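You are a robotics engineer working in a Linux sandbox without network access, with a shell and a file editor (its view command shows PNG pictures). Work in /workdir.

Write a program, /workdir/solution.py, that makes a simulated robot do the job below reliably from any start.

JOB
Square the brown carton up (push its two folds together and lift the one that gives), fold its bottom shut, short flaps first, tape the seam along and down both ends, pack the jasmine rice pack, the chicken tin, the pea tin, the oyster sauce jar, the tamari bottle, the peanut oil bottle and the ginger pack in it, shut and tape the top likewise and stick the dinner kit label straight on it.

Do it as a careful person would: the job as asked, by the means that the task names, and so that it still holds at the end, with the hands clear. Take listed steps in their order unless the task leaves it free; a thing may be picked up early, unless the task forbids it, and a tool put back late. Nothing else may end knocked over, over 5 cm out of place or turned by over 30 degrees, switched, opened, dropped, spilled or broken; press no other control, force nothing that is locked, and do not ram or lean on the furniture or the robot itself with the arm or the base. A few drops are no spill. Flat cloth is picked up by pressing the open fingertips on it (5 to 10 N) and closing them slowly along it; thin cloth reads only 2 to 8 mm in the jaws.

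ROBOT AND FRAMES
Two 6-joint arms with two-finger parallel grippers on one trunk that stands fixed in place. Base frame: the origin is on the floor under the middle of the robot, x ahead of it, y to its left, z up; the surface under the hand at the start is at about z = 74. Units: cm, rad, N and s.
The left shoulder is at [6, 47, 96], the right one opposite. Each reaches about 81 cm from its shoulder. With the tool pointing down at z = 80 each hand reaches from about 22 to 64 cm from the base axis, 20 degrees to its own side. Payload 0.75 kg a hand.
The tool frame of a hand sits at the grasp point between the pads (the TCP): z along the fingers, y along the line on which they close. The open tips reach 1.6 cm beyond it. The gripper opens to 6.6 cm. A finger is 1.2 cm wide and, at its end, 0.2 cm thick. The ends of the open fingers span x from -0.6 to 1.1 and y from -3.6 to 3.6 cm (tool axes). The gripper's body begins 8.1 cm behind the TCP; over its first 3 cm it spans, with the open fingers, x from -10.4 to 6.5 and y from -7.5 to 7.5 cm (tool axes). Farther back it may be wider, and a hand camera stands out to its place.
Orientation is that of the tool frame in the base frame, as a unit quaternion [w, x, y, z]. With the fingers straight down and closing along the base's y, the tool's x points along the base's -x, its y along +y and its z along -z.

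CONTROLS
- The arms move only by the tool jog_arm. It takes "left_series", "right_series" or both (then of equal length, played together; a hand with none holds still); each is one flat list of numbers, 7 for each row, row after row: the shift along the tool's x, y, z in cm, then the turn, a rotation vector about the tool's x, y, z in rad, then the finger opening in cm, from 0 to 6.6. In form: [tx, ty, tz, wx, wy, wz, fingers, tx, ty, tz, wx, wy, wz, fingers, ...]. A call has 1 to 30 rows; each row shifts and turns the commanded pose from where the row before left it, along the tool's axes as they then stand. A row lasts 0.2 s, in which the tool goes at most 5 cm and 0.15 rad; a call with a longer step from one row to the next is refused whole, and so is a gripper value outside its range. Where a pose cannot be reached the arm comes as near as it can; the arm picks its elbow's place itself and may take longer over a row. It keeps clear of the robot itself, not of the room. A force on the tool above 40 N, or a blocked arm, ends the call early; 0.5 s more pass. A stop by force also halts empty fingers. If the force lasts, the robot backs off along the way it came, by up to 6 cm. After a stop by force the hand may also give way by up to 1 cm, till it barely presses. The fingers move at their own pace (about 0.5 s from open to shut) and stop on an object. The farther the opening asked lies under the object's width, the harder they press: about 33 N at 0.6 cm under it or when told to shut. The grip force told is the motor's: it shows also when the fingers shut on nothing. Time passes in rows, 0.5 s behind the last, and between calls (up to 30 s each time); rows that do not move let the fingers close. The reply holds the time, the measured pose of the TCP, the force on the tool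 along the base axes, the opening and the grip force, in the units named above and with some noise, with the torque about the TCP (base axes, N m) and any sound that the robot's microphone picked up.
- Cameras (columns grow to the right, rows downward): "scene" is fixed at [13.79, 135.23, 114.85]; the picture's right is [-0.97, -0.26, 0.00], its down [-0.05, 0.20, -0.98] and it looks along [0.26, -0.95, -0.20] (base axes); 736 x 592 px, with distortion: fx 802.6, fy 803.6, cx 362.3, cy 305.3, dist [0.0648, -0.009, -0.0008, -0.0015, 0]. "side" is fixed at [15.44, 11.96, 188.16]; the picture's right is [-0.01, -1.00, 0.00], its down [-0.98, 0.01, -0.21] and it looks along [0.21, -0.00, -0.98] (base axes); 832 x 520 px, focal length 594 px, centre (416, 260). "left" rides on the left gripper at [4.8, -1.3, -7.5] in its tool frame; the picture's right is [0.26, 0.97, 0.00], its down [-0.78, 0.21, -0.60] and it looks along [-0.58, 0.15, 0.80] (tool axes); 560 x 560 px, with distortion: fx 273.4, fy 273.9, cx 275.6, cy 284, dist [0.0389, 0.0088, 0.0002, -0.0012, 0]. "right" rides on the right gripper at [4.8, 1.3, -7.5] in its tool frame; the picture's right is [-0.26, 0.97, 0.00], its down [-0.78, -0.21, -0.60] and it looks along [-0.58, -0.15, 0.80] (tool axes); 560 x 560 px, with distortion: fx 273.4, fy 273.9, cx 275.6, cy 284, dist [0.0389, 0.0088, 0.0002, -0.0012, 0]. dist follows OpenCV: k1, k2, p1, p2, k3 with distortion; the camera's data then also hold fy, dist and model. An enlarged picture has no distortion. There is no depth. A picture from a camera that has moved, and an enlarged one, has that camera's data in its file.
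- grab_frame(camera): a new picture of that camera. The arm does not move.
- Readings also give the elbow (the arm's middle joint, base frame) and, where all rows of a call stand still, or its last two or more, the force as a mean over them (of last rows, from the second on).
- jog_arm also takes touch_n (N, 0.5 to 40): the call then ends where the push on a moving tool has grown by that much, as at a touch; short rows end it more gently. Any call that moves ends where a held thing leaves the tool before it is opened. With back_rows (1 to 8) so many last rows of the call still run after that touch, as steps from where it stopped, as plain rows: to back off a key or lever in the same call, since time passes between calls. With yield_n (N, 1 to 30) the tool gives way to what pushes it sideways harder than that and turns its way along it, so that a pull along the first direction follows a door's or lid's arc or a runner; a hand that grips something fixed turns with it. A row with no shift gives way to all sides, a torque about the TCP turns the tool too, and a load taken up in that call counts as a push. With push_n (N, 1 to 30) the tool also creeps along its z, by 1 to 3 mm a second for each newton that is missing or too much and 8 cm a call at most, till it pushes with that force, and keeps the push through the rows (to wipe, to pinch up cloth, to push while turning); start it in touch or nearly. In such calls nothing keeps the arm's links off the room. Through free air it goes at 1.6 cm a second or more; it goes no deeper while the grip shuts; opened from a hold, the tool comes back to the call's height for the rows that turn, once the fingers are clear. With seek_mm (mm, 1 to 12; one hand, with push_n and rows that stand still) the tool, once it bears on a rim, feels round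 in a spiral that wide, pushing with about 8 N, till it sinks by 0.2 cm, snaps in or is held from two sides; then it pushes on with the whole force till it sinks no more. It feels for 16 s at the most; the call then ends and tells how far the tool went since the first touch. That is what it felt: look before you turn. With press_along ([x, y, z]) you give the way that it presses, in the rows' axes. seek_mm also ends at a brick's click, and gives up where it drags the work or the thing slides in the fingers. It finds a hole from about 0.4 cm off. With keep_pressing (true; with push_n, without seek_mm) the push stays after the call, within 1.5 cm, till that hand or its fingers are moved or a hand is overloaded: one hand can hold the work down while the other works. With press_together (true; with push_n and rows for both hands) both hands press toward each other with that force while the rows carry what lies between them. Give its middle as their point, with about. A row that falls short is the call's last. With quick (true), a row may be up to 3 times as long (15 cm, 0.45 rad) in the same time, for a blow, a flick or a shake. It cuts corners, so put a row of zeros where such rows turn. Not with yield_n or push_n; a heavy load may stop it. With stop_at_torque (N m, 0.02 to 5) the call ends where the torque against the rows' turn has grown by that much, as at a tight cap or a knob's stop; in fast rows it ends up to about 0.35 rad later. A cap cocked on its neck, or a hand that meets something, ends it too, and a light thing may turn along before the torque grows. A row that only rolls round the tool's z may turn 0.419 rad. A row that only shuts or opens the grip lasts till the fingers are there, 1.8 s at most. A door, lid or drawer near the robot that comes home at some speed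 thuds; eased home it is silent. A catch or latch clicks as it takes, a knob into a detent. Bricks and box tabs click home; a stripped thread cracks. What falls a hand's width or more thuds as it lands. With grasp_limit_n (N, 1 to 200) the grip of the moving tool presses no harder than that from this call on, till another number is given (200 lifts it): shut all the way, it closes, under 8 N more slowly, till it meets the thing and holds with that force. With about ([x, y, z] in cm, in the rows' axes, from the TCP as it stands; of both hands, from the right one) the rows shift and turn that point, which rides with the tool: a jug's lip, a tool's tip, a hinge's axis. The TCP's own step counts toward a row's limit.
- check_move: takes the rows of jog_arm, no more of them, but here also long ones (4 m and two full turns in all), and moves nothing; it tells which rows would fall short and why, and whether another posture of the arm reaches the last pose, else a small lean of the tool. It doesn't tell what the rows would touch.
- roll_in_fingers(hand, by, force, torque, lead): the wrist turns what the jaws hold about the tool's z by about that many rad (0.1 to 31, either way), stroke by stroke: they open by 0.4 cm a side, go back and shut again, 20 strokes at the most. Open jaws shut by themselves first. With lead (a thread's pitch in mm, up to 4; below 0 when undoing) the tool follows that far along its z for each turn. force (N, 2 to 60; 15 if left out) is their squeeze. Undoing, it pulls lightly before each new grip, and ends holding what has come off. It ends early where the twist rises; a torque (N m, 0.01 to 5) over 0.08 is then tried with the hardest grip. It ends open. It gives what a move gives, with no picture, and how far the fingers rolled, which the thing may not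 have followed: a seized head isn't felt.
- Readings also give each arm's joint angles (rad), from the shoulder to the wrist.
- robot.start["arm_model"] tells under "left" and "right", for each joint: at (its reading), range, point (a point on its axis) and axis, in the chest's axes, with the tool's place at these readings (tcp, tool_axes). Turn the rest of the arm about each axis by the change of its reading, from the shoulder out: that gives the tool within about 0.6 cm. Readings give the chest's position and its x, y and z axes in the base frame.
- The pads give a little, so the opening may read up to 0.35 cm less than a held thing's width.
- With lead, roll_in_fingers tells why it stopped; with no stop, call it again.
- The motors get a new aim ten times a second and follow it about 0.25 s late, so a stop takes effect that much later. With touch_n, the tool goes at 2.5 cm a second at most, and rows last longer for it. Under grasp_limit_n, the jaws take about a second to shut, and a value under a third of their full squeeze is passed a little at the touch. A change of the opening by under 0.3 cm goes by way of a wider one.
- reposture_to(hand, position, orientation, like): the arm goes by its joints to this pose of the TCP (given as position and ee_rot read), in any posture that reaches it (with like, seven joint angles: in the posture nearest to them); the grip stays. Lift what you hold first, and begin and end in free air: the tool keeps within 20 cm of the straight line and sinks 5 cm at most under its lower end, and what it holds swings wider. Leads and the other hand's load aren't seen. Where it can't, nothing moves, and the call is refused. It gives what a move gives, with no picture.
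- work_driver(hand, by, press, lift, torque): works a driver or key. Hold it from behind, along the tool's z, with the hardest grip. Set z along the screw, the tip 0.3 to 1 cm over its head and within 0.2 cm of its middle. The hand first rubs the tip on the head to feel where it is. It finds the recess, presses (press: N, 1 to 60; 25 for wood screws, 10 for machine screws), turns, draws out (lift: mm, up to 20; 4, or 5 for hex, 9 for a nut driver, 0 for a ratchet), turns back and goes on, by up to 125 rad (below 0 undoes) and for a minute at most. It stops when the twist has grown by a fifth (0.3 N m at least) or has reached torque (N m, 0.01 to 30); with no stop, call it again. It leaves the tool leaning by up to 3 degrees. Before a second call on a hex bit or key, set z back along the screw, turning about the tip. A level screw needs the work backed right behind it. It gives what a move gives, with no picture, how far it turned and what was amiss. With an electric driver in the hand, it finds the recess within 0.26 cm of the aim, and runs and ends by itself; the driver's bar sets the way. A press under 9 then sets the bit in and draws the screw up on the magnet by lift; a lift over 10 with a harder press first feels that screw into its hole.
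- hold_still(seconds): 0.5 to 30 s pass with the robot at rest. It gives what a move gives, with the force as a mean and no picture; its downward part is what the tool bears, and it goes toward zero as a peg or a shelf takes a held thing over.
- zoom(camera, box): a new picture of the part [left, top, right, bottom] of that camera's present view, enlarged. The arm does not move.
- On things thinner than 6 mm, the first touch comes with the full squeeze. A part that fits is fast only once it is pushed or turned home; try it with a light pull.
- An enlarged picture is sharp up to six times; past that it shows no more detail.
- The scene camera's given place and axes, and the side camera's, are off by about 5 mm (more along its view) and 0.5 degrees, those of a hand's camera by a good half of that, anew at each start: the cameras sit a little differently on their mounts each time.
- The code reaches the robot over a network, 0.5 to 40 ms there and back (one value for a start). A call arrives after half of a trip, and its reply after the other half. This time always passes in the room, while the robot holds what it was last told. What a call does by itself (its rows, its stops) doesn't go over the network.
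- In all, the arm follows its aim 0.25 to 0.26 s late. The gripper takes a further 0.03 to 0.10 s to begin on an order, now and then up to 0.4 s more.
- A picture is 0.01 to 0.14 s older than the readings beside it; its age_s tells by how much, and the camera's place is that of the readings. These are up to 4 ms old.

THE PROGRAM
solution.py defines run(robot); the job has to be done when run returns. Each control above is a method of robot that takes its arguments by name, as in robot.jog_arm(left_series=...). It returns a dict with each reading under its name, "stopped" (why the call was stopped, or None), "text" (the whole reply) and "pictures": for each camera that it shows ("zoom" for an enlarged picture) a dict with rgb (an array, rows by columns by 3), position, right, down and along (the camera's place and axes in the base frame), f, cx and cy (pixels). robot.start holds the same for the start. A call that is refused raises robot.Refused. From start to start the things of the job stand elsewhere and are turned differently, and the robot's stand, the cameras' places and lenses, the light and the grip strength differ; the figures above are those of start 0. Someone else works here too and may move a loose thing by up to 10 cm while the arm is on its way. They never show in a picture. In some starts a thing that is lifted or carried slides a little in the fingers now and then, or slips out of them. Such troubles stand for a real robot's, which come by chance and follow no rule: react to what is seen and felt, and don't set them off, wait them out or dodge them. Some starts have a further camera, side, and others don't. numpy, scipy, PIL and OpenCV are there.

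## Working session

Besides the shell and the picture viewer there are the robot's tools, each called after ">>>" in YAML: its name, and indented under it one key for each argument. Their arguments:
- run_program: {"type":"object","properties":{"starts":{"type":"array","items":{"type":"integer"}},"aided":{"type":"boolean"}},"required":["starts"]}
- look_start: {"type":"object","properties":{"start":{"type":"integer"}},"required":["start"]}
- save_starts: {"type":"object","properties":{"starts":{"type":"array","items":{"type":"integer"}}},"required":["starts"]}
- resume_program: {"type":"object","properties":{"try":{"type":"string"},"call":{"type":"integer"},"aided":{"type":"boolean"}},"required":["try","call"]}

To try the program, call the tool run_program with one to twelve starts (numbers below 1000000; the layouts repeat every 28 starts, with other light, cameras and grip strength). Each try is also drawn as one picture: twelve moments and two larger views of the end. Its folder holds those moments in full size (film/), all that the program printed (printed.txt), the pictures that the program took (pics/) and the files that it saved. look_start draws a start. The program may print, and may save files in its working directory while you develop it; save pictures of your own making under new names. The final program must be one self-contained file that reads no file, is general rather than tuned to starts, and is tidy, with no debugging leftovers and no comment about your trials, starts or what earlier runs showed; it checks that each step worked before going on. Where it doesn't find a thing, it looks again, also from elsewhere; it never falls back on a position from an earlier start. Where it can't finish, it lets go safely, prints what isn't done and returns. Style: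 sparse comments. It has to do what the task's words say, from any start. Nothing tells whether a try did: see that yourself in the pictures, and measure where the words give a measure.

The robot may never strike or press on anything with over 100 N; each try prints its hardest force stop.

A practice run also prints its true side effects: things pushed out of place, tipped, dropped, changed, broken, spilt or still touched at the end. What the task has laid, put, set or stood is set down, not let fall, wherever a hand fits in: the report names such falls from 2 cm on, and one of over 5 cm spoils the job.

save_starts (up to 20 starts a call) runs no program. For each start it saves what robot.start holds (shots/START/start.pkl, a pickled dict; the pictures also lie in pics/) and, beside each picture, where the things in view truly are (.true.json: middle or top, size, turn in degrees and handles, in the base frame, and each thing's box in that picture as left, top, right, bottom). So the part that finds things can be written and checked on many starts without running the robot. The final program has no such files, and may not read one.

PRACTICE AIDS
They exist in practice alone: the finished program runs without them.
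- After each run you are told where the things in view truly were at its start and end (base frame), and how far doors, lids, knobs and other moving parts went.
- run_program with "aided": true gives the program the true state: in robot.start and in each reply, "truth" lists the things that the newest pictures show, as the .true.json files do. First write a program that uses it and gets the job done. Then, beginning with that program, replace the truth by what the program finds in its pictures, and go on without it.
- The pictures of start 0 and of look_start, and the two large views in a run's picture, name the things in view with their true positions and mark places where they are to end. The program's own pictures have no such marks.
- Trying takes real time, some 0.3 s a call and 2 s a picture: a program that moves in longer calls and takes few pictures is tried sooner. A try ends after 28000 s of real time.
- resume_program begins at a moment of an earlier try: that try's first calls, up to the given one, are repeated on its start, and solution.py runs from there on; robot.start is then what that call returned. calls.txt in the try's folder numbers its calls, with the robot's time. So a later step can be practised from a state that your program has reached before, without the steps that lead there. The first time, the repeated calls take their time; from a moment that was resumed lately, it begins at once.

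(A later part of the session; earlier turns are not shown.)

>>> run_program:
  starts: [84,85,86,87,88,89,90,91,92,93,94,95]

```text
start 84: the program ran to its end; ended at 1061 s after 623 calls; force stops 0; side effects: none; picture: runs/082_start84/film.png
truly, at the start (base frame, cm): brown carton middle [46.1, 5.3, 74.2], turned -102.0 degrees; jasmine rice pack middle [48.2, 43.9, 78.4], turned 143.0 degrees; brown carton inside top [41.2, 6.3, 82.3], turned -102.0 degrees; chicken tin middle [65.9, 17.1, 77.0], turned 174.0 degrees; pea tin middle [61.0, 39.0, 77.7], turned -65.0 degrees; oyster sauce jar middle [46.7, 30.9, 77.3], turned 89.0 degrees; tamari bottle middle [32.0, 35.0, 78.5], turned 75.0 degrees; peanut oil bottle middle [53.4, 33.2, 78.0], turned -109.0 degrees; ginger pack middle [60.7, 28.2, 77.0], turned -103.0 degrees; dinner kit label middle [69.3, -31.4, 81.5], turned -110.0 degrees; brown carton back bottom flap middle [33.3, -8.4, 75.1], turned to 0.0 degrees (shut 90.0, open 0.0); brown carton right bottom flap middle [33.1, -11.4, 74.5], turned to -0.0 degrees (shut 90.0, open 0.0); brown carton back wall middle [42.8, -10.4, 75.1], turned to 178.0 degrees (shut 90.0, open 0.0); brown carton left bottom flap middle [37.7, 10.2, 74.8], turned to 0.0 degrees (shut 90.0, open 0.0); brown carton front bottom flap middle [36.6, 7.3, 74.2], turned to 0.0 degrees (shut 90.0, open 0.0); brown carton back top flap middle [52.2, -12.3, 75.1], turned to 0.0 degrees (shut 90.0, open 0.0)
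truly, at the end (base frame, cm): brown carton middle [40.7, 5.9, 79.7], turned -32.0 degrees; jasmine rice pack middle [28.9, 0.8, 79.1], turned 149.0 degrees; brown carton inside top [36.4, -1.1, 74.8], turned -32.0 degrees; chicken tin middle [43.0, -1.5, 77.7], turned 22.0 degrees; pea tin middle [40.5, -8.0, 78.4], turned -147.0 degrees; oyster sauce jar middle [36.7, -2.1, 77.8], turned 118.0 degrees; tamari bottle middle [31.7, 6.0, 79.2], turned 73.0 degrees; peanut oil bottle middle [32.7, -4.8, 78.3], turned 150.0 degrees; ginger pack middle [37.7, 3.7, 77.3], turned -122.0 degrees; dinner kit label middle [33.4, -3.8, 85.5], turned -123.0 degrees; red tape gun middle [44.6, -34.1, 76.9], turned 15.0 degrees; knob bezel middle [41.7, 63.7, 74.4], turned -90.0 degrees; stove knob middle [49.7, 64.2, 75.4], turned -60.0 degrees; brown carton back top flap middle [33.7, -4.3, 85.3], turned to 90.2 degrees (shut 90.0, open 0.0); brown carton back wall middle [31.6, -7.7, 79.7], turned to 88.0 degrees (shut 90.0, open 0.0); brown carton right top flap middle [42.3, -4.5, 84.9], turned to 89.9 degrees (shut 90.0, open 0.0)
truly, parts that move: brown carton back bottom flap turns from 90 (shut) to 0 (open) degrees: 0 at the start, -6.9 to 90.4 on the way, 90 at the end; brown carton right bottom flap turns from 90 (shut) to 0 (open) degrees: -0 at the start, -1.6 to 151.1 on the way, 89.7 at the end; brown carton back wall turns from 90 (shut) to 0 (open) degrees: 178 at the start, 87.7 to 178 on the way, 88 at the end; brown carton left bottom flap turns from 90 (shut) to 0 (open) degrees: 0 at the start, -4.1 to 154 on the way, 89.7 at the end; brown carton front bottom flap turns from 90 (shut) to 0 (open) degrees: 0 at the start, -1.5 to 90.4 on the way, 90 at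 the end; brown carton back top flap turns from 90 (shut) to 0 (open) degrees: 0 at the start, -114.8 to 90.3 on the way, 90.2 at the end; brown carton left wall turns from 90 (shut) to 0 (open) degrees: 2 at the start, 2 to 135 on the way, 92 at the end; brown carton left top flap turns from 90 (shut) to 0 (open) degrees: 0 at the start, -102.2 to 96.5 on the way, 89.9 at the end

start 85: the program ran to its end; ended at 1149 s after 675 calls; force stops 0; side effects: none; picture: runs/082_start85/film.png
truly, at the start (base frame, cm): brown carton middle [48.8, -12.9, 74.2], turned -87.0 degrees; jasmine rice pack middle [57.6, 8.3, 78.4], turned 39.0 degrees; brown carton inside top [43.8, -13.1, 82.3], turned -87.0 degrees; chicken tin middle [48.9, 9.6, 77.0], turned -147.0 degrees; pea tin middle [56.1, 23.0, 77.7], turned 141.0 degrees; oyster sauce jar middle [43.4, 19.0, 77.3], turned 136.0 degrees; tamari bottle middle [46.3, 28.1, 78.5], turned -18.0 degrees; peanut oil bottle middle [35.2, 33.1, 78.0], turned -167.0 degrees; ginger pack middle [30.3, 17.2, 77.0], turned 165.0 degrees; dinner kit label middle [75.1, -42.8, 81.5], turned -114.0 degrees; brown carton left bottom flap middle [39.4, -10.4, 74.8], turned to 0.0 degrees (shut 90.0, open 0.0); brown carton front bottom flap middle [39.1, -13.4, 74.2], turned to 0.0 degrees (shut 90.0, open 0.0); brown carton back bottom flap middle [40.0, -29.4, 75.1], turned to 0.0 degrees (shut 90.0, open 0.0); brown carton left wall middle [48.6, -9.9, 74.8], turned to 2.0 degrees (shut 90.0, open 0.0); brown carton back wall middle [49.6, -28.8, 75.1], turned to 178.0 degrees (shut 90.0, open 0.0); brown carton left top flap middle [57.8, -9.3, 74.8], turned to 0.0 degrees (shut 90.0, open 0.0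)
truly, at the end (base frame, cm): brown carton middle [42.5, 5.8, 79.7], turned -33.0 degrees; jasmine rice pack middle [30.6, 0.7, 79.1], turned 147.0 degrees; brown carton inside top [38.1, -1.1, 74.8], turned -33.0 degrees; chicken tin middle [44.5, -1.9, 77.7], turned 33.0 degrees; pea tin middle [41.9, -7.6, 78.4], turned 99.0 degrees; tamari bottle middle [33.3, 6.0, 79.2], turned -13.0 degrees; ginger pack middle [39.3, 3.4, 77.3], turned 57.0 degrees; dinner kit label middle [35.0, -3.8, 85.5], turned -123.0 degrees; red tape gun middle [47.1, -46.3, 76.9], turned 0.0 degrees; knob bezel middle [41.7, 48.7, 74.4], turned -90.0 degrees; stove knob middle [49.7, 49.2, 75.4], turned -60.0 degrees; knob bezel middle [41.7, 56.7, 74.4], turned -90.0 degrees; stove knob middle [49.7, 56.7, 75.4], turned -120.0 degrees; igniter cap middle [57.2, 49.2, 75.5], turned -90.0 degrees; burner head middle [41.7, 65.3, 75.2], turned -125.0 degrees; battery middle [57.7, 56.7, 76.9], turned -90.0 degrees
truly, parts that move: brown carton left bottom flap turns from 90 (shut) to 0 (open) degrees: 0 at the start, -3.1 to 150.1 on the way, 89.7 at the end; brown carton front bottom flap turns from 90 (shut) to 0 (open) degrees: 0 at the start, -3.1 to 90.4 on the way, 90 at the end; brown carton back bottom flap turns from 90 (shut) to 0 (open) degrees: 0 at the start, -6.8 to 90.4 on the way, 90 at the end; brown carton left wall turns from 90 (shut) to 0 (open) degrees: 2 at the start, 2 to 135 on the way, 91.9 at the end; brown carton back wall turns from 90 (shut) to 0 (open) degrees: 178 at the start, 86.8 to 178 on the way, 88.1 at the end; brown carton left top flap turns from 90 (shut) to 0 (open) degrees: 0 at the start, -117.8 to 98.5 on the way, 89.9 at the end; brown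 carton back top flap turns from 90 (shut) to 0 (open) degrees: 0 at the start, -114.4 to 90.3 on the way, 90.2 at the end; brown carton front top flap turns from 90 (shut) to 0 (open) degrees: 0 at the start, -112.9 to 90.3 on the way, 90.2 at the end
something slipped out of the fingers

start 86: the program ran to its end; ended at 1054 s after 614 calls; force stops 0; side effects: none; picture: runs/082_start86/film.png
truly, at the start (base frame, cm): brown carton middle [49.7, -7.0, 74.2], turned -90.0 degrees; jasmine rice pack middle [54.8, 23.5, 78.4], turned -67.0 degrees; brown carton inside top [44.7, -7.0, 82.3], turned -90.0 degrees; chicken tin middle [70.1, 18.9, 77.0], turned -10.0 degrees; pea tin middle [49.0, 8.4, 77.7], turned 118.0 degrees; oyster sauce jar middle [66.9, 28.2, 77.3], turned -22.0 degrees; tamari bottle middle [44.9, 18.6, 78.5], turned 179.0 degrees; peanut oil bottle middle [47.7, 34.2, 78.0], turned -124.0 degrees; ginger pack middle [57.0, 33.1, 77.0], turned 48.0 degrees; dinner kit label middle [71.7, -46.0, 81.5], turned -90.0 degrees; brown carton left bottom flap middle [40.5, -4.0, 74.8], turned to 0.0 degrees (shut 90.0, open 0.0); brown carton front bottom flap middle [40.1, -7.0, 74.2], turned to 0.0 degrees (shut 90.0, open 0.0); brown carton back bottom flap middle [40.1, -23.0, 75.1], turned to 0.0 degrees (shut 90.0, open 0.0); brown carton left wall middle [49.7, -4.0, 74.8], turned to 2.0 degrees (shut 90.0, open 0.0); brown carton back wall middle [49.7, -23.0, 75.1], turned to 178.0 degrees (shut 90.0, open 0.0); brown carton left top flap middle [58.9, -4.0, 74.8], turned to 0.0 degrees (shut 90.0, open 0.0)
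truly, at the end (base frame, cm): brown carton middle [42.4, 5.8, 79.7], turned -31.0 degrees; jasmine rice pack middle [30.6, 0.8, 79.1], turned -31.0 degrees; brown carton inside top [38.1, -1.2, 74.8], turned -31.0 degrees; chicken tin middle [44.4, -1.7, 77.7], turned 36.0 degrees; pea tin middle [42.1, -7.5, 78.4], turned 56.0 degrees; oyster sauce jar middle [38.1, -2.3, 77.8], turned -35.0 degrees; tamari bottle middle [33.6, 5.8, 79.2], turned -162.0 degrees; peanut oil bottle middle [34.5, -4.9, 78.3], turned -176.0 degrees; ginger pack middle [39.3, 3.7, 77.3], turned -122.0 degrees; dinner kit label middle [35.6, -4.6, 85.5], turned -121.0 degrees; knob bezel middle [46.7, 48.7, 74.4], turned -90.0 degrees; red tape gun middle [52.3, -48.9, 76.9], turned 7.0 degrees; knob bezel middle [46.7, 56.7, 74.4], turned -90.0 degrees; stove knob middle [54.7, 49.2, 75.4], turned -60.0 degrees; stove knob middle [54.7, 56.7, 75.4], turned -120.0 degrees; burner head middle [46.7, 65.3, 75.2], turned -125.0 degrees
truly, parts that move: brown carton left bottom flap turns from 90 (shut) to 0 (open) degrees: 0 at the start, -3.5 to 155.4 on the way, 89.7 at the end; brown carton front bottom flap turns from 90 (shut) to 0 (open) degrees: 0 at the start, -5.8 to 90.4 on the way, 90.1 at the end; brown carton back bottom flap turns from 90 (shut) to 0 (open) degrees: 0 at the start, -7.8 to 90.5 on the way, 90 at the end; brown carton left wall turns from 90 (shut) to 0 (open) degrees: 2 at the start, 2 to 135 on the way, 91.5 at the end; brown carton back wall turns from 90 (shut) to 0 (open) degrees: 178 at the start, 86.9 to 178 on the way, 88.5 at the end; brown carton left top flap turns from 90 (shut) to 0 (open) degrees: 0 at the start, -118.7 to 100.1 on the way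, 90 at the end; brown carton back top flap turns from 90 (shut) to 0 (open) degrees: 0 at the start, -114.2 to 90.3 on the way, 90.3 at the end; brown carton front top flap turns from 90 (shut) to 0 (open) degrees: 0 at the start, -114.5 to 90.3 on the way, 90.2 at the end

start 87: the program ran to its end; ended at 1121 s after 681 calls; force stops 0; side effects: none; picture: runs/082_start87/film.png
truly, at the start (base frame, cm): brown carton middle [45.2, -3.1, 74.2], turned -85.0 degrees; jasmine rice pack middle [32.3, 29.2, 78.4], turned 124.0 degrees; brown carton inside top [40.3, -3.6, 82.3], turned -85.0 degrees; chicken tin middle [34.4, 16.8, 77.0], turned 97.0 degrees; pea tin middle [44.2, 26.3, 77.7], turned 137.0 degrees; oyster sauce jar middle [61.2, 18.0, 77.3], turned 109.0 degrees; tamari bottle middle [55.9, 35.0, 78.5], turned 18.0 degrees; peanut oil bottle middle [43.9, 35.5, 78.0], turned 144.0 degrees; ginger pack middle [53.5, 25.4, 77.0], turned -131.0 degrees; dinner kit label middle [70.6, -29.9, 81.5], turned -113.0 degrees; brown carton left bottom flap middle [35.8, -0.9, 74.8], turned to 0.0 degrees (shut 90.0, open 0.0); brown carton front bottom flap middle [35.6, -4.0, 74.2], turned to 0.0 degrees (shut 90.0, open 0.0); brown carton left wall middle [45.0, -0.1, 74.8], turned to 2.0 degrees (shut 90.0, open 0.0); brown carton back bottom flap middle [37.0, -19.9, 75.1], turned to 0.0 degrees (shut 90.0, open 0.0); brown carton back wall middle [46.6, -19.1, 75.1], turned to 178.0 degrees (shut 90.0, open 0.0); brown carton right bottom flap middle [37.6, -22.9, 74.5], turned to -0.0 degrees (shut 90.0, open 0.0)
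truly, at the end (base frame, cm): brown carton middle [41.3, 5.9, 79.7], turned -32.0 degrees; jasmine rice pack middle [29.5, 1.0, 79.1], turned 148.0 degrees; brown carton inside top [36.9, -1.1, 74.8], turned -32.0 degrees; chicken tin middle [43.2, -1.7, 77.7], turned -164.0 degrees; pea tin middle [40.3, -7.5, 78.4], turned 126.0 degrees; oyster sauce jar middle [36.9, -1.9, 77.8], turned 126.0 degrees; tamari bottle middle [32.3, 6.2, 79.2], turned 6.0 degrees; peanut oil bottle middle [33.0, -4.5, 78.3], turned 64.0 degrees; ginger pack middle [38.0, 3.6, 77.3], turned -122.0 degrees; dinner kit label middle [34.4, -4.1, 85.5], turned -122.0 degrees; red tape gun middle [47.9, -38.1, 76.9], turned 28.0 degrees; knob bezel middle [41.7, 58.7, 74.4], turned -90.0 degrees; stove knob middle [49.7, 59.2, 75.4], turned -60.0 degrees; knob bezel middle [41.7, 66.7, 74.4], turned -90.0 degrees; igniter cap middle [57.2, 59.2, 75.5], turned -90.0 degrees; stove knob middle [49.7, 66.7, 75.4], turned -120.0 degrees
truly, parts that move: brown carton left bottom flap turns from 90 (shut) to 0 (open) degrees: 0 at the start, -3.5 to 150.5 on the way, 89.7 at the end; brown carton front bottom flap turns from 90 (shut) to 0 (open) degrees: 0 at the start, -3.1 to 90.4 on the way, 90 at the end; brown carton left wall turns from 90 (shut) to 0 (open) degrees: 2 at the start, 2 to 135 on the way, 92.2 at the end; brown carton back bottom flap turns from 90 (shut) to 0 (open) degrees: 0 at the start, -8.1 to 90.4 on the way, 90 at the end; brown carton back wall turns from 90 (shut) to 0 (open) degrees: 178 at the start, 87.7 to 178 on the way, 87.8 at the end; brown carton right bottom flap turns from 90 (shut) to 0 (open) degrees: -0 at the start, -0.4 to 153.3 on the way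, 89.7 at the end; brown carton right wall turns from 90 (shut) to 0 (open) degrees: 2 at the start, 2 to 135 on the way, 92.2 at the end; brown carton left top flap turns from 90 (shut) to 0 (open) degrees: 0 at the start, -102.4 to 96.8 on the way, 89.9 at the end

start 88: the program ran to its end; ended at 1044 s after 604 calls; force stops 0; side effects: none; picture: runs/082_start88/film.png
truly, at the start (base frame, cm): brown carton middle [44.7, 13.0, 74.2], turned -90.0 degrees; jasmine rice pack middle [61.6, 50.4, 78.4], turned -43.0 degrees; brown carton inside top [39.7, 13.0, 82.3], turned -90.0 degrees; chicken tin middle [53.0, 29.6, 77.0], turned -158.0 degrees; pea tin middle [35.5, 29.0, 77.7], turned -3.0 degrees; oyster sauce jar middle [32.7, 40.2, 77.3], turned 85.0 degrees; tamari bottle middle [63.8, 40.1, 78.5], turned 74.0 degrees; peanut oil bottle middle [62.8, 27.7, 78.0], turned 22.0 degrees; ginger pack middle [29.8, 46.9, 77.0], turned 35.0 degrees; dinner kit label middle [66.7, -26.0, 81.5], turned -90.0 degrees; brown carton back bottom flap middle [35.1, -3.0, 75.1], turned to 0.0 degrees (shut 90.0, open 0.0); brown carton front bottom flap middle [35.1, 13.0, 74.2], turned to 0.0 degrees (shut 90.0, open 0.0); brown carton left bottom flap middle [35.5, 16.0, 74.8], turned to 0.0 degrees (shut 90.0, open 0.0); brown carton back wall middle [44.7, -3.0, 75.1], turned to 178.0 degrees (shut 90.0, open 0.0); brown carton left wall middle [44.7, 16.0, 74.8], turned to 2.0 degrees (shut 90.0, open 0.0); brown carton back top flap middle [54.3, -3.0, 75.1], turned to 0.0 degrees (shut 90.0, open 0.0)
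truly, at the end (base frame, cm): brown carton middle [41.2, 5.7, 79.7], turned -33.0 degrees; jasmine rice pack middle [29.3, 0.8, 79.1], turned -33.0 degrees; brown carton inside top [36.8, -1.2, 74.8], turned -33.0 degrees; chicken tin middle [43.6, -1.8, 77.7], turned 178.0 degrees; pea tin middle [40.6, -8.2, 78.4], turned -9.0 degrees; oyster sauce jar middle [37.2, -2.2, 77.8], turned 122.0 degrees; tamari bottle middle [32.3, 6.0, 79.2], turned 60.0 degrees; peanut oil bottle middle [32.6, -4.8, 78.3], turned -81.0 degrees; ginger pack middle [38.2, 3.8, 77.3], turned -123.0 degrees; dinner kit label middle [34.0, -4.1, 85.5], turned -123.0 degrees; red tape gun middle [47.1, -28.8, 76.9], turned 9.0 degrees; knob bezel middle [41.7, 68.7, 74.4], turned -90.0 degrees; brown carton back top flap middle [34.0, -4.3, 85.3], turned to 90.1 degrees (shut 90.0, open 0.0); brown carton back wall middle [31.8, -7.7, 79.7], turned to 87.9 degrees (shut 90.0, open 0.0); brown carton right top flap middle [42.6, -4.8, 84.9], turned to 89.9 degrees (shut 90.0, open 0.0)
truly, parts that move: brown carton back bottom flap turns from 90 (shut) to 0 (open) degrees: 0 at the start, -6.6 to 90.4 on the way, 90 at the end; brown carton front bottom flap turns from 90 (shut) to 0 (open) degrees: 0 at the start, -1.9 to 90.3 on the way, 90 at the end; brown carton left bottom flap turns from 90 (shut) to 0 (open) degrees: 0 at the start, -5.9 to 151.7 on the way, 89.7 at the end; brown carton back wall turns from 90 (shut) to 0 (open) degrees: 178 at the start, 87.7 to 178 on the way, 87.9 at the end; brown carton left wall turns from 90 (shut) to 0 (open) degrees: 2 at the start, 2 to 135 on the way, 92.1 at the end; brown carton back top flap turns from 90 (shut) to 0 (open) degrees: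 0 at the start, -114.6 to 90.3 on the way, 90.1 at the end; brown carton left top flap turns from 90 (shut) to 0 (open) degrees: 0 at the start, -102.1 to 96 on the way, 89.9 at the end; brown carton front top flap turns from 90 (shut) to 0 (open) degrees: 0 at the start, -109.3 to 90.3 on the way, 90.2 at the end

start 89: the program ran to its end; ended at 1098 s after 665 calls; force stops 0; side effects: none; picture: runs/082_start89/film.png
truly, at the start (base frame, cm): brown carton middle [42.8, -0.5, 74.2], turned -79.0 degrees; jasmine rice pack middle [49.5, 31.5, 78.4], turned -140.0 degrees; brown carton inside top [38.0, -1.5, 82.3], turned -79.0 degrees; chicken tin middle [64.7, 34.2, 77.0], turned -167.0 degrees; pea tin middle [35.6, 26.0, 77.7], turned 38.0 degrees; oyster sauce jar middle [32.6, 16.4, 77.3], turned -161.0 degrees; tamari bottle middle [45.0, 22.2, 78.5], turned -144.0 degrees; peanut oil bottle middle [50.6, 42.1, 78.0], turned -126.0 degrees; ginger pack middle [37.9, 40.5, 77.0], turned 23.0 degrees; dinner kit label middle [76.2, -34.4, 81.5], turned -107.0 degrees; brown carton left bottom flap middle [33.2, 0.6, 74.8], turned to 0.0 degrees (shut 90.0, open 0.0); brown carton front bottom flap middle [33.4, -2.4, 74.2], turned to 0.0 degrees (shut 90.0, open 0.0); brown carton back bottom flap middle [36.6, -18.1, 75.1], turned to 0.0 degrees (shut 90.0, open 0.0); brown carton left wall middle [42.2, 2.4, 74.8], turned to 2.0 degrees (shut 90.0, open 0.0); brown carton back wall middle [46.0, -16.2, 75.1], turned to 178.0 degrees (shut 90.0, open 0.0); brown carton left top flap middle [51.3, 4.3, 74.8], turned to 0.0 degrees (shut 90.0, open 0.0)
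truly, at the end (base frame, cm): brown carton middle [40.9, 6.2, 79.7], turned -32.0 degrees; jasmine rice pack middle [29.1, 1.5, 79.1], turned 147.0 degrees; brown carton inside top [36.6, -0.7, 74.8], turned -32.0 degrees; chicken tin middle [43.3, -1.2, 77.7], turned -147.0 degrees; pea tin middle [40.4, -7.3, 78.4], turned -13.0 degrees; oyster sauce jar middle [36.7, -1.7, 77.8], turned -104.0 degrees; tamari bottle middle [32.0, 6.2, 79.2], turned -137.0 degrees; peanut oil bottle middle [32.6, -4.3, 78.3], turned 121.0 degrees; ginger pack middle [38.1, 4.5, 77.3], turned 58.0 degrees; dinner kit label middle [34.0, -3.3, 85.5], turned -122.0 degrees; red tape gun middle [47.2, -35.6, 76.9], turned 6.0 degrees; knob bezel middle [41.7, 58.7, 74.4], turned -90.0 degrees; stove knob middle [49.7, 59.2, 75.4], turned -60.0 degrees; knob bezel middle [41.7, 66.7, 74.4], turned -90.0 degrees; igniter cap middle [57.2, 59.2, 75.5], turned -90.0 degrees; brown carton back top flap middle [34.0, -4.0, 85.3], turned to 90.2 degrees (shut 90.0, open 0.0)
truly, parts that move: brown carton left bottom flap turns from 90 (shut) to 0 (open) degrees: 0 at the start, -3.5 to 145.5 on the way, 89.7 at the end; brown carton front bottom flap turns from 90 (shut) to 0 (open) degrees: 0 at the start, -3.5 to 90.4 on the way, 90 at the end; brown carton back bottom flap turns from 90 (shut) to 0 (open) degrees: 0 at the start, -6.1 to 90.4 on the way, 90 at the end; brown carton left wall turns from 90 (shut) to 0 (open) degrees: 2 at the start, 2 to 135 on the way, 91.4 at the end; brown carton back wall turns from 90 (shut) to 0 (open) degrees: 178 at the start, 87.7 to 178 on the way, 88.6 at the end; brown carton left top flap turns from 90 (shut) to 0 (open) degrees: 0 at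 the start, -102.4 to 95.5 on the way, 89.9 at the end; brown carton front top flap turns from 90 (shut) to 0 (open) degrees: 0 at the start, -111.2 to 90.3 on the way, 90.2 at the end; brown carton right wall turns from 90 (shut) to 0 (open) degrees: 2 at the start, 2 to 135 on the way, 91.4 at the end
something slipped out of the fingers

start 90: the program ran to its end; ended at 1117 s after 654 calls; force stops 0; side effects: none; picture: runs/082_start90/film.png
truly, at the start (base frame, cm): brown carton middle [47.7, -1.4, 74.2], turned -97.0 degrees; jasmine rice pack middle [61.1, 34.0, 78.4], turned 84.0 degrees; brown carton inside top [42.8, -0.9, 82.3], turned -97.0 degrees; chicken tin middle [62.9, 16.3, 77.0], turned -8.0 degrees; pea tin middle [43.9, 30.1, 77.7], turned 3.0 degrees; oyster sauce jar middle [39.8, 18.7, 77.3], turned -5.0 degrees; tamari bottle middle [53.1, 26.5, 78.5], turned -163.0 degrees; peanut oil bottle middle [33.0, 30.6, 78.0], turned 175.0 degrees; ginger pack middle [38.7, 40.8, 77.0], turned 10.0 degrees; dinner kit label middle [72.6, -29.8, 81.5], turned -62.0 degrees; brown carton front bottom flap middle [38.1, -0.3, 74.2], turned to 0.0 degrees (shut 90.0, open 0.0); brown carton left bottom flap middle [38.9, 2.6, 74.8], turned to 0.0 degrees (shut 90.0, open 0.0); brown carton back bottom flap middle [36.2, -16.2, 75.1], turned to 0.0 degrees (shut 90.0, open 0.0); brown carton left wall middle [48.1, 1.6, 74.8], turned to 2.0 degrees (shut 90.0, open 0.0); brown carton right bottom flap middle [36.3, -19.2, 74.5], turned to -0.0 degrees (shut 90.0, open 0.0); brown carton back wall middle [45.8, -17.3, 75.1], turned to 178.0 degrees (shut 90.0, open 0.0)
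truly, at the end (base frame, cm): brown carton middle [41.7, 4.9, 79.7], turned -33.0 degrees; jasmine rice pack middle [29.7, -0.1, 79.1], turned 147.0 degrees; brown carton inside top [37.3, -2.0, 74.8], turned -33.0 degrees; chicken tin middle [43.8, -3.0, 77.7], turned 159.0 degrees; pea tin middle [41.2, -8.6, 78.4], turned -87.0 degrees; oyster sauce jar middle [37.4, -3.2, 77.8], turned 33.0 degrees; tamari bottle middle [32.8, 5.1, 79.2], turned -166.0 degrees; peanut oil bottle middle [33.5, -5.6, 78.3], turned 152.0 degrees; ginger pack middle [38.4, 2.5, 77.3], turned -123.0 degrees; dinner kit label middle [33.8, -5.2, 85.5], turned -123.0 degrees; red tape gun middle [44.4, -40.9, 76.9], turned 6.0 degrees; knob bezel middle [41.7, 58.7, 74.4], turned -90.0 degrees; stove knob middle [49.7, 59.2, 75.4], turned -60.0 degrees; brown carton back top flap middle [34.6, -5.1, 85.3], turned to 90.2 degrees (shut 90.0, open 0.0); brown carton back wall middle [32.4, -8.5, 79.7], turned to 87.9 degrees (shut 90.0, open 0.0); brown carton right top flap middle [43.1, -5.6, 84.9], turned to 89.9 degrees (shut 90.0, open 0.0)
truly, parts that move: brown carton front bottom flap turns from 90 (shut) to 0 (open) degrees: 0 at the start, -1.8 to 90.4 on the way, 90 at the end; brown carton left bottom flap turns from 90 (shut) to 0 (open) degrees: 0 at the start, -3.1 to 153.8 on the way, 89.7 at the end; brown carton back bottom flap turns from 90 (shut) to 0 (open) degrees: 0 at the start, -6 to 90.4 on the way, 90 at the end; brown carton left wall turns from 90 (shut) to 0 (open) degrees: 2 at the start, 2 to 135 on the way, 92.1 at the end; brown carton right bottom flap turns from 90 (shut) to 0 (open) degrees: -0 at the start, -0.7 to 152.9 on the way, 89.7 at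 the end; brown carton back wall turns from 90 (shut) to 0 (open) degrees: 178 at the start, 86.1 to 178 on the way, 87.9 at the end; brown carton left top flap turns from 90 (shut) to 0 (open) degrees: 0 at the start, -102.1 to 97 on the way, 89.9 at the end; brown carton back top flap turns from 90 (shut) to 0 (open) degrees: 0 at the start, -117.2 to 90.3 on the way, 90.2 at the end
something slipped out of the fingers

start 91: the program ran to its end; ended at 1246 s after 730 calls; force stops 0; side effects: none; picture: runs/082_start91/film.png
truly, at the start (base frame, cm): brown carton middle [31.4, -13.7, 74.2], turned -82.0 degrees; jasmine rice pack middle [41.8, 15.8, 78.4], turned -72.0 degrees; brown carton inside top [26.5, -14.4, 82.3], turned -82.0 degrees; chicken tin middle [48.7, 25.0, 77.0], turned -36.0 degrees; pea tin middle [52.9, 5.0, 77.7], turned 32.0 degrees; oyster sauce jar middle [55.2, 16.2, 77.3], turned 0.0 degrees; tamari bottle middle [44.6, 6.5, 78.5], turned -63.0 degrees; peanut oil bottle middle [59.1, 27.7, 78.0], turned 60.0 degrees; ginger pack middle [31.9, 16.5, 77.0], turned -57.0 degrees; dinner kit label middle [68.5, -42.1, 81.5], turned -113.0 degrees; brown carton back wall middle [33.6, -29.6, 75.1], turned to 178.0 degrees (shut 90.0, open 0.0); brown carton back top flap middle [43.2, -28.2, 75.1], turned to 0.0 degrees (shut 90.0, open 0.0); brown carton left wall middle [31.0, -10.8, 74.8], turned to 2.0 degrees (shut 90.0, open 0.0); brown carton front top flap middle [40.9, -12.4, 74.2], turned to 0.0 degrees (shut 90.0, open 0.0); brown carton left top flap middle [40.1, -9.5, 74.8], turned to 0.0 degrees (shut 90.0, open 0.0); brown carton back bottom flap middle [24.1, -30.9, 75.1], turned to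 0.0 degrees (shut 90.0, open 0.0)
truly, at the end (base frame, cm): brown carton middle [42.5, 5.6, 79.7], turned -32.0 degrees; jasmine rice pack middle [30.7, 0.6, 79.1], turned -32.0 degrees; brown carton inside top [38.2, -1.4, 74.8], turned -32.0 degrees; chicken tin middle [44.6, -1.8, 77.7], turned 51.0 degrees; pea tin middle [41.7, -7.8, 78.4], turned 60.0 degrees; oyster sauce jar middle [38.3, -2.2, 77.8], turned -173.0 degrees; tamari bottle middle [33.6, 5.9, 79.2], turned -36.0 degrees; peanut oil bottle middle [34.4, -4.7, 78.3], turned -42.0 degrees; ginger pack middle [39.4, 3.5, 77.3], turned -122.0 degrees; dinner kit label middle [35.3, -3.7, 85.5], turned -121.0 degrees; knob bezel middle [36.7, 43.7, 74.4], turned -90.0 degrees; stove knob middle [44.7, 44.2, 75.4], turned -60.0 degrees; red tape gun middle [45.0, -50.7, 76.9], turned -11.0 degrees; knob bezel middle [36.7, 51.7, 74.4], turned -90.0 degrees; stove knob middle [44.7, 51.7, 75.4], turned -120.0 degrees; igniter cap middle [52.2, 44.2, 75.5], turned -90.0 degrees
truly, parts that move: brown carton back wall turns from 90 (shut) to 0 (open) degrees: 178 at the start, 85.2 to 178 on the way, 88 at the end; brown carton back top flap turns from 90 (shut) to 0 (open) degrees: 0 at the start, -117 to 90.3 on the way, 90.2 at the end; brown carton left wall turns from 90 (shut) to 0 (open) degrees: 2 at the start, 2 to 135 on the way, 92 at the end; brown carton front top flap turns from 90 (shut) to 0 (open) degrees: 0 at the start, -115.7 to 90.3 on the way, 90.2 at the end; brown carton left top flap turns from 90 (shut) to 0 (open) degrees: 0 at the start, -119.3 to 100.1 on the way, 89.9 at the end; brown carton back bottom flap turns from 90 (shut) to 0 (open) degrees: 0 at the start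, -6.1 to 90.4 on the way, 90 at the end; brown carton front bottom flap turns from 90 (shut) to 0 (open) degrees: 0 at the start, -2.9 to 90.4 on the way, 90 at the end; brown carton left bottom flap turns from 90 (shut) to 0 (open) degrees: 0 at the start, -6.3 to 152 on the way, 89.7 at the end
something slipped out of the fingers
the pea tin cannot be grasped
the fingers missed the pea tin
the pea tin cannot be grasped

start 92: the program ran to its end; ended at 1029 s after 605 calls; force stops 0; side effects: none; picture: runs/082_start92/film.png
truly, at the start (base frame, cm): brown carton middle [45.7, 2.4, 74.2], turned -88.0 degrees; jasmine rice pack middle [36.3, 42.6, 78.4], turned 129.0 degrees; brown carton inside top [40.7, 2.2, 82.3], turned -88.0 degrees; chicken tin middle [44.3, 22.7, 77.0], turned -81.0 degrees; pea tin middle [45.6, 31.3, 77.7], turned 81.0 degrees; oyster sauce jar middle [37.2, 31.0, 77.3], turned -149.0 degrees; tamari bottle middle [63.2, 31.7, 78.5], turned 43.0 degrees; peanut oil bottle middle [53.0, 31.0, 78.0], turned 31.0 degrees; ginger pack middle [28.6, 30.3, 77.0], turned -58.0 degrees; dinner kit label middle [75.2, -33.0, 81.5], turned -116.0 degrees; brown carton back bottom flap middle [36.6, -13.9, 75.1], turned to 0.0 degrees (shut 90.0, open 0.0); brown carton front bottom flap middle [36.0, 2.1, 74.2], turned to 0.0 degrees (shut 90.0, open 0.0); brown carton left bottom flap middle [36.3, 5.1, 74.8], turned to 0.0 degrees (shut 90.0, open 0.0); brown carton back wall middle [46.2, -13.6, 75.1], turned to 178.0 degrees (shut 90.0, open 0.0); brown carton left wall middle [45.6, 5.4, 74.8], turned to 2.0 degrees (shut 90.0, open 0.0); brown carton back top flap middle [55.8, -13.2, 75.1], turned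 to 0.0 degrees (shut 90.0, open 0.0)
truly, at the end (base frame, cm): brown carton middle [42.3, 5.7, 79.7], turned -32.0 degrees; jasmine rice pack middle [30.6, 1.0, 79.1], turned 147.0 degrees; brown carton inside top [37.9, -1.2, 74.8], turned -32.0 degrees; chicken tin middle [44.7, -1.6, 77.7], turned 17.0 degrees; pea tin middle [41.8, -7.8, 78.4], turned 59.0 degrees; oyster sauce jar middle [38.1, -2.2, 77.8], turned -43.0 degrees; tamari bottle middle [33.6, 5.9, 79.2], turned 40.0 degrees; peanut oil bottle middle [34.2, -4.7, 78.3], turned -42.0 degrees; ginger pack middle [39.0, 3.3, 77.3], turned -123.0 degrees; dinner kit label middle [35.4, -3.9, 85.5], turned -122.0 degrees; red tape gun middle [47.5, -40.6, 76.9], turned -5.0 degrees; knob bezel middle [41.7, 58.7, 74.4], turned -90.0 degrees; stove knob middle [49.7, 59.2, 75.4], turned -60.0 degrees; knob bezel middle [41.7, 66.7, 74.4], turned -90.0 degrees; igniter cap middle [57.2, 59.2, 75.5], turned -90.0 degrees; brown carton back top flap middle [35.2, -4.4, 85.3], turned to 90.3 degrees (shut 90.0, open 0.0)
truly, parts that move: brown carton back bottom flap turns from 90 (shut) to 0 (open) degrees: 0 at the start, -6.1 to 90.4 on the way, 90 at the end; brown carton front bottom flap turns from 90 (shut) to 0 (open) degrees: 0 at the start, -2.5 to 90.4 on the way, 90 at the end; brown carton left bottom flap turns from 90 (shut) to 0 (open) degrees: 0 at the start, -3.8 to 152.9 on the way, 89.7 at the end; brown carton back wall turns from 90 (shut) to 0 (open) degrees: 178 at the start, 87.3 to 178 on the way, 87.9 at the end; brown carton left wall turns from 90 (shut) to 0 (open) degrees: 2 at the start, 2 to 135 on the way, 92.1 at the end; brown carton back top flap turns from 90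 (shut) to 0 (open) degrees: 0 at the start, -115 to 90.5 on the way, 90.3 at the end; brown carton left top flap turns from 90 (shut) to 0 (open) degrees: 0 at the start, -115.5 to 98.5 on the way, 90 at the end; brown carton front top flap turns from 90 (shut) to 0 (open) degrees: 0 at the start, -109.9 to 90.3 on the way, 90.2 at the end

start 93: the program ran to its end; ended at 1082 s after 637 calls; force stops 0; side effects: none; picture: runs/082_start93/film.png
truly, at the start (base frame, cm): brown carton middle [37.5, -6.5, 74.2], turned -72.0 degrees; jasmine rice pack middle [54.2, 27.5, 78.4], turned -95.0 degrees; brown carton inside top [32.8, -8.0, 82.3], turned -72.0 degrees; chicken tin middle [32.6, 24.9, 77.0], turned 120.0 degrees; pea tin middle [66.4, 31.7, 77.7], turned -157.0 degrees; oyster sauce jar middle [38.2, 12.6, 77.3], turned 178.0 degrees; tamari bottle middle [59.8, 9.7, 78.5], turned 167.0 degrees; peanut oil bottle middle [40.6, 23.1, 78.0], turned 67.0 degrees; ginger pack middle [51.5, 12.5, 77.0], turned 1.0 degrees; dinner kit label middle [71.7, -42.0, 81.5], turned -125.0 degrees; brown carton left bottom flap middle [27.8, -6.5, 74.8], turned to 0.0 degrees (shut 90.0, open 0.0); brown carton front bottom flap middle [28.4, -9.5, 74.2], turned to 0.0 degrees (shut 90.0, open 0.0); brown carton left wall middle [36.6, -3.6, 74.8], turned to 2.0 degrees (shut 90.0, open 0.0); brown carton back bottom flap middle [33.4, -24.7, 75.1], turned to 0.0 degrees (shut 90.0, open 0.0); brown carton back wall middle [42.5, -21.7, 75.1], turned to 178.0 degrees (shut 90.0, open 0.0); brown carton left top flap middle [45.4, -0.7, 74.8], turned to 0.0 degrees (shut 90.0, open 0.0)
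truly, at the end (base frame, cm): brown carton middle [40.8, 6.3, 79.7], turned -32.0 degrees; jasmine rice pack middle [28.9, 1.4, 79.1], turned -31.0 degrees; brown carton inside top [36.4, -0.6, 74.8], turned -32.0 degrees; pea tin middle [40.3, -7.4, 78.4], turned 133.0 degrees; oyster sauce jar middle [37.0, -1.9, 77.8], turned -116.0 degrees; tamari bottle middle [31.9, 6.7, 79.2], turned -145.0 degrees; peanut oil bottle middle [33.1, -4.3, 78.3], turned -24.0 degrees; ginger pack middle [37.9, 4.4, 77.3], turned -123.0 degrees; dinner kit label middle [33.7, -3.3, 85.5], turned -123.0 degrees; knob bezel middle [41.7, 48.7, 74.4], turned -90.0 degrees; red tape gun middle [49.3, -49.9, 76.9], turned -3.0 degrees; stove knob middle [49.7, 49.2, 75.4], turned -60.0 degrees; knob bezel middle [41.7, 56.7, 74.4], turned -90.0 degrees; stove knob middle [49.7, 56.7, 75.4], turned -120.0 degrees; igniter cap middle [57.2, 49.2, 75.5], turned -90.0 degrees; burner head middle [41.7, 65.3, 75.2], turned -125.0 degrees
truly, parts that move: brown carton left bottom flap turns from 90 (shut) to 0 (open) degrees: 0 at the start, -3.4 to 151 on the way, 89.8 at the end; brown carton front bottom flap turns from 90 (shut) to 0 (open) degrees: 0 at the start, -2.8 to 90.4 on the way, 90 at the end; brown carton left wall turns from 90 (shut) to 0 (open) degrees: 2 at the start, 2 to 135 on the way, 92.2 at the end; brown carton back bottom flap turns from 90 (shut) to 0 (open) degrees: 0 at the start, -2.9 to 90.4 on the way, 90 at the end; brown carton back wall turns from 90 (shut) to 0 (open) degrees: 178 at the start, 84.4 to 178 on the way, 87.8 at the end; brown carton left top flap turns from 90 (shut) to 0 (open) degrees: 0 at the start, -102.5 to 99.6 on the way,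 89.9 at the end; brown carton right bottom flap turns from 90 (shut) to 0 (open) degrees: -0 at the start, -2.3 to 153.6 on the way, 89.8 at the end; brown carton right wall turns from 90 (shut) to 0 (open) degrees: 2 at the start, 2 to 135 on the way, 92.2 at the end
something slipped out of the fingers

start 94: the program ran to its end; ended at 1073 s after 632 calls; force stops 0; side effects: none; picture: runs/082_start94/film.png
truly, at the start (base frame, cm): brown carton middle [44.7, 3.0, 74.2], turned -90.0 degrees; jasmine rice pack middle [62.7, 18.1, 78.4], turned -31.0 degrees; brown carton inside top [39.7, 3.0, 82.3], turned -90.0 degrees; chicken tin middle [58.6, 41.3, 77.0], turned 8.0 degrees; pea tin middle [43.4, 34.5, 77.7], turned 139.0 degrees; oyster sauce jar middle [31.7, 31.9, 77.3], turned 37.0 degrees; tamari bottle middle [50.6, 19.4, 78.5], turned -114.0 degrees; peanut oil bottle middle [65.8, 39.4, 78.0], turned -88.0 degrees; ginger pack middle [44.0, 19.7, 77.0], turned -24.0 degrees; dinner kit label middle [66.7, -36.0, 81.5], turned -90.0 degrees; brown carton back bottom flap middle [35.1, -13.0, 75.1], turned to 0.0 degrees (shut 90.0, open 0.0); brown carton right bottom flap middle [35.5, -16.0, 74.5], turned to -0.0 degrees (shut 90.0, open 0.0); brown carton back wall middle [44.7, -13.0, 75.1], turned to 178.0 degrees (shut 90.0, open 0.0); brown carton front bottom flap middle [35.1, 3.0, 74.2], turned to 0.0 degrees (shut 90.0, open 0.0); brown carton left bottom flap middle [35.5, 6.0, 74.8], turned to 0.0 degrees (shut 90.0, open 0.0); brown carton right wall middle [44.7, -16.0, 74.5], turned to 2.0 degrees (shut 90.0, open 0.0)
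truly, at the end (base frame, cm): brown carton middle [41.3, 5.7, 79.7], turned -33.0 degrees; jasmine rice pack middle [29.7, 0.8, 79.1], turned 147.0 degrees; brown carton inside top [36.9, -1.2, 74.8], turned -33.0 degrees; chicken tin middle [43.5, -1.9, 77.7], turned -6.0 degrees; pea tin middle [40.8, -8.2, 78.4], turned 47.0 degrees; oyster sauce jar middle [37.1, -2.3, 77.8], turned 83.0 degrees; tamari bottle middle [32.6, 5.7, 79.2], turned -107.0 degrees; peanut oil bottle middle [32.8, -4.8, 78.3], turned -171.0 degrees; ginger pack middle [37.9, 3.3, 77.3], turned -123.0 degrees; dinner kit label middle [34.0, -3.8, 85.5], turned -123.0 degrees; red tape gun middle [47.1, -38.6, 76.9], turned 8.0 degrees; knob bezel middle [41.7, 58.7, 74.4], turned -90.0 degrees; stove knob middle [49.7, 59.2, 75.4], turned -60.0 degrees; knob bezel middle [41.7, 66.7, 74.4], turned -90.0 degrees; igniter cap middle [57.2, 59.2, 75.5], turned -90.0 degrees; brown carton back top flap middle [34.2, -4.4, 85.3], turned to 90.2 degrees (shut 90.0, open 0.0)
truly, parts that move: brown carton back bottom flap turns from 90 (shut) to 0 (open) degrees: 0 at the start, -5.3 to 90.4 on the way, 90 at the end; brown carton right bottom flap turns from 90 (shut) to 0 (open) degrees: -0 at the start, -0 to 151.3 on the way, 89.7 at the end; brown carton back wall turns from 90 (shut) to 0 (open) degrees: 178 at the start, 87.7 to 178 on the way, 88.3 at the end; brown carton front bottom flap turns from 90 (shut) to 0 (open) degrees: 0 at the start, -3.1 to 90.4 on the way, 90 at the end; brown carton left bottom flap turns from 90 (shut) to 0 (open) degrees: 0 at the start, -2.6 to 152.7 on the way, 89.7 at the end; brown carton right wall turns from 90 (shut) to 0 (open) degrees: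 2 at the start, 2 to 135 on the way, 91.7 at the end; brown carton left wall turns from 90 (shut) to 0 (open) degrees: 2 at the start, 2 to 135 on the way, 91.7 at the end; brown carton left top flap turns from 90 (shut) to 0 (open) degrees: 0 at the start, -102.4 to 98.5 on the way, 89.9 at the end

start 95: the program ran to its end; ended at 1035 s after 618 calls; force stops 0; side effects: none; picture: runs/082_start95/film.png
truly, at the start (base frame, cm): brown carton middle [44.7, 3.0, 74.2], turned -90.0 degrees; jasmine rice pack middle [63.1, 40.1, 78.4], turned 44.0 degrees; brown carton inside top [39.7, 3.0, 82.3], turned -90.0 degrees; chicken tin middle [67.0, 31.3, 77.0], turned -23.0 degrees; pea tin middle [49.8, 39.2, 77.7], turned -85.0 degrees; oyster sauce jar middle [44.4, 18.0, 77.3], turned 44.0 degrees; tamari bottle middle [32.7, 41.6, 78.5], turned -122.0 degrees; peanut oil bottle middle [66.8, 15.3, 78.0], turned 63.0 degrees; ginger pack middle [28.3, 33.0, 77.0], turned -78.0 degrees; dinner kit label middle [66.7, -36.0, 81.5], turned -90.0 degrees; brown carton back bottom flap middle [35.1, -13.0, 75.1], turned to 0.0 degrees (shut 90.0, open 0.0); brown carton back wall middle [44.7, -13.0, 75.1], turned to 178.0 degrees (shut 90.0, open 0.0); brown carton front bottom flap middle [35.1, 3.0, 74.2], turned to 0.0 degrees (shut 90.0, open 0.0); brown carton left bottom flap middle [35.5, 6.0, 74.8], turned to 0.0 degrees (shut 90.0, open 0.0); brown carton left wall middle [44.7, 6.0, 74.8], turned to 2.0 degrees (shut 90.0, open 0.0); brown carton back top flap middle [54.3, -13.0, 75.1], turned to 0.0 degrees (shut 90.0, open 0.0)
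truly, at the end (base frame, cm): brown carton middle [41.5, 6.0, 79.7], turned -33.0 degrees; jasmine rice pack middle [29.7, 1.4, 79.1], turned -33.0 degrees; brown carton inside top [37.1, -0.9, 74.8], turned -33.0 degrees; chicken tin middle [43.7, -1.5, 77.7], turned -7.0 degrees; pea tin middle [40.6, -7.1, 78.4], turned -98.0 degrees; tamari bottle middle [33.0, 6.2, 79.2], turned -135.0 degrees; peanut oil bottle middle [33.4, -4.4, 78.3], turned -10.0 degrees; ginger pack middle [38.3, 3.9, 77.3], turned -123.0 degrees; dinner kit label middle [33.7, -3.7, 85.5], turned -123.0 degrees; red tape gun middle [46.0, -38.7, 76.9], turned 9.0 degrees; knob bezel middle [41.7, 58.7, 74.4], turned -90.0 degrees; stove knob middle [49.7, 59.2, 75.4], turned -60.0 degrees; knob bezel middle [41.7, 66.7, 74.4], turned -90.0 degrees; igniter cap middle [57.2, 59.2, 75.5], turned -90.0 degrees; brown carton back top flap middle [34.4, -4.1, 85.3], turned to 90.2 degrees (shut 90.0, open 0.0); stove knob middle [49.7, 66.7, 75.4], turned -120.0 degrees
truly, parts that move: brown carton back bottom flap turns from 90 (shut) to 0 (open) degrees: 0 at the start, -8.1 to 90.4 on the way, 90 at the end; brown carton back wall turns from 90 (shut) to 0 (open) degrees: 178 at the start, 87.7 to 178 on the way, 88.3 at the end; brown carton front bottom flap turns from 90 (shut) to 0 (open) degrees: 0 at the start, -2.6 to 90.4 on the way, 90 at the end; brown carton left bottom flap turns from 90 (shut) to 0 (open) degrees: 0 at the start, -3.3 to 154.2 on the way, 89.8 at the end; brown carton left wall turns from 90 (shut) to 0 (open) degrees: 2 at the start, 2 to 135 on the way, 91.7 at the end; brown carton back top flap turns from 90 (shut) to 0 (open) degrees: 0 at the start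, -114.6 to 90.3 on the way, 90.2 at the end; brown carton left top flap turns from 90 (shut) to 0 (open) degrees: 0 at the start, -102.4 to 97.8 on the way, 89.9 at the end; brown carton front top flap turns from 90 (shut) to 0 (open) degrees: 0 at the start, -114.4 to 90.3 on the way, 90.2 at the end
```

```bash
cd /workdir; ls runs/082_start84 runs/082_start84/film; ls runs/082_start84/pics | grep png | tr '\n' ' '; cat mont.py; for s in 84 85 91; do cat runs/082_start$s/printed.txt; done
```

```text
runs/082_start84:
calls.txt
film
film.png
pics
printed.txt
solution.py

runs/082_start84/film:
00_0s.png
01_35s.png
02_73s.png
03_112s.png
04_165s.png
05_228s.png
06_358s.png
07_496s.png
08_657s.png
09_776s.png
10_912s.png
11_1061s.png
000_left.png 000_right.png 000_scene.png 000_side.png 006_left.png 009_left.png 013_left.png 016_left.png 021_right.png 025_right.png 028_right.png 032_right.png 037_left.png 041_left.png 044_left.png 048_left.png 052_left.png 055_left.png 059_left.png 066_right.png 070_right.png 074_right.png 077_right.png 081_right.png 085_right.png 089_right.png 096_left.png 099_left.png 112_left.png 115_left.png 129_left.png 132_left.png 144_left.png 148_left.png 160_left.png 163_left.png 176_right.png 186_right.png 206_right.png 219_left.png 235_left.png 258_right.png 274_right.png 277_right.png 282_right.png 291_left.png 294_left.png 306_left.png 342_right.png 345_right.png 349_right.png 352_left.png 369_left.png 382_left.png 385_left.png 388_left.png 404_left.png 408_left.png 411_left.png 428_left.png 431_left.png 434_left.png 450_left.png 453_left.png 456_left.png 472_left.png 475_left.png 478_left.png 493_left.png 496_left.png 499_left.png 515_left.png 518_left.png 521_left.png 536_left.png 548_right.png 563_right.png 567_right.png 576_left.png 579_left.png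 591_left.png 626_right.png 629_right.png 632_right.png 635_left.png 639_right.png 643_right.png 652_right.png 679_left.png import sys
from PIL import Image
def mont(files,out,cols,scale=1.0):
    ims=[Image.open(f).convert('RGB') if isinstance(f,str) else f for f in files]
    w=int(max(i.width for i in ims)*scale);h=int(max(i.height for i in ims)*scale)
    rows=(len(ims)+cols-1)//cols
    M=Image.new('RGB',(w*cols,h*rows))
    for k,i in enumerate(ims):
        M.paste(i.resize((int(i.width*scale),int(i.height*scale)),Image.LANCZOS),((k%cols)*w,(k//cols)*h))
    M.save(out)
if __name__=='__main__':
    mont(sys.argv[4:],sys.argv[1],int(sys.argv[2]),float(sys.argv[3]))
something slipped out of the fingers
something slipped out of the fingers
the pea tin cannot be grasped
the fingers missed the pea tin
the pea tin cannot be grasped
```

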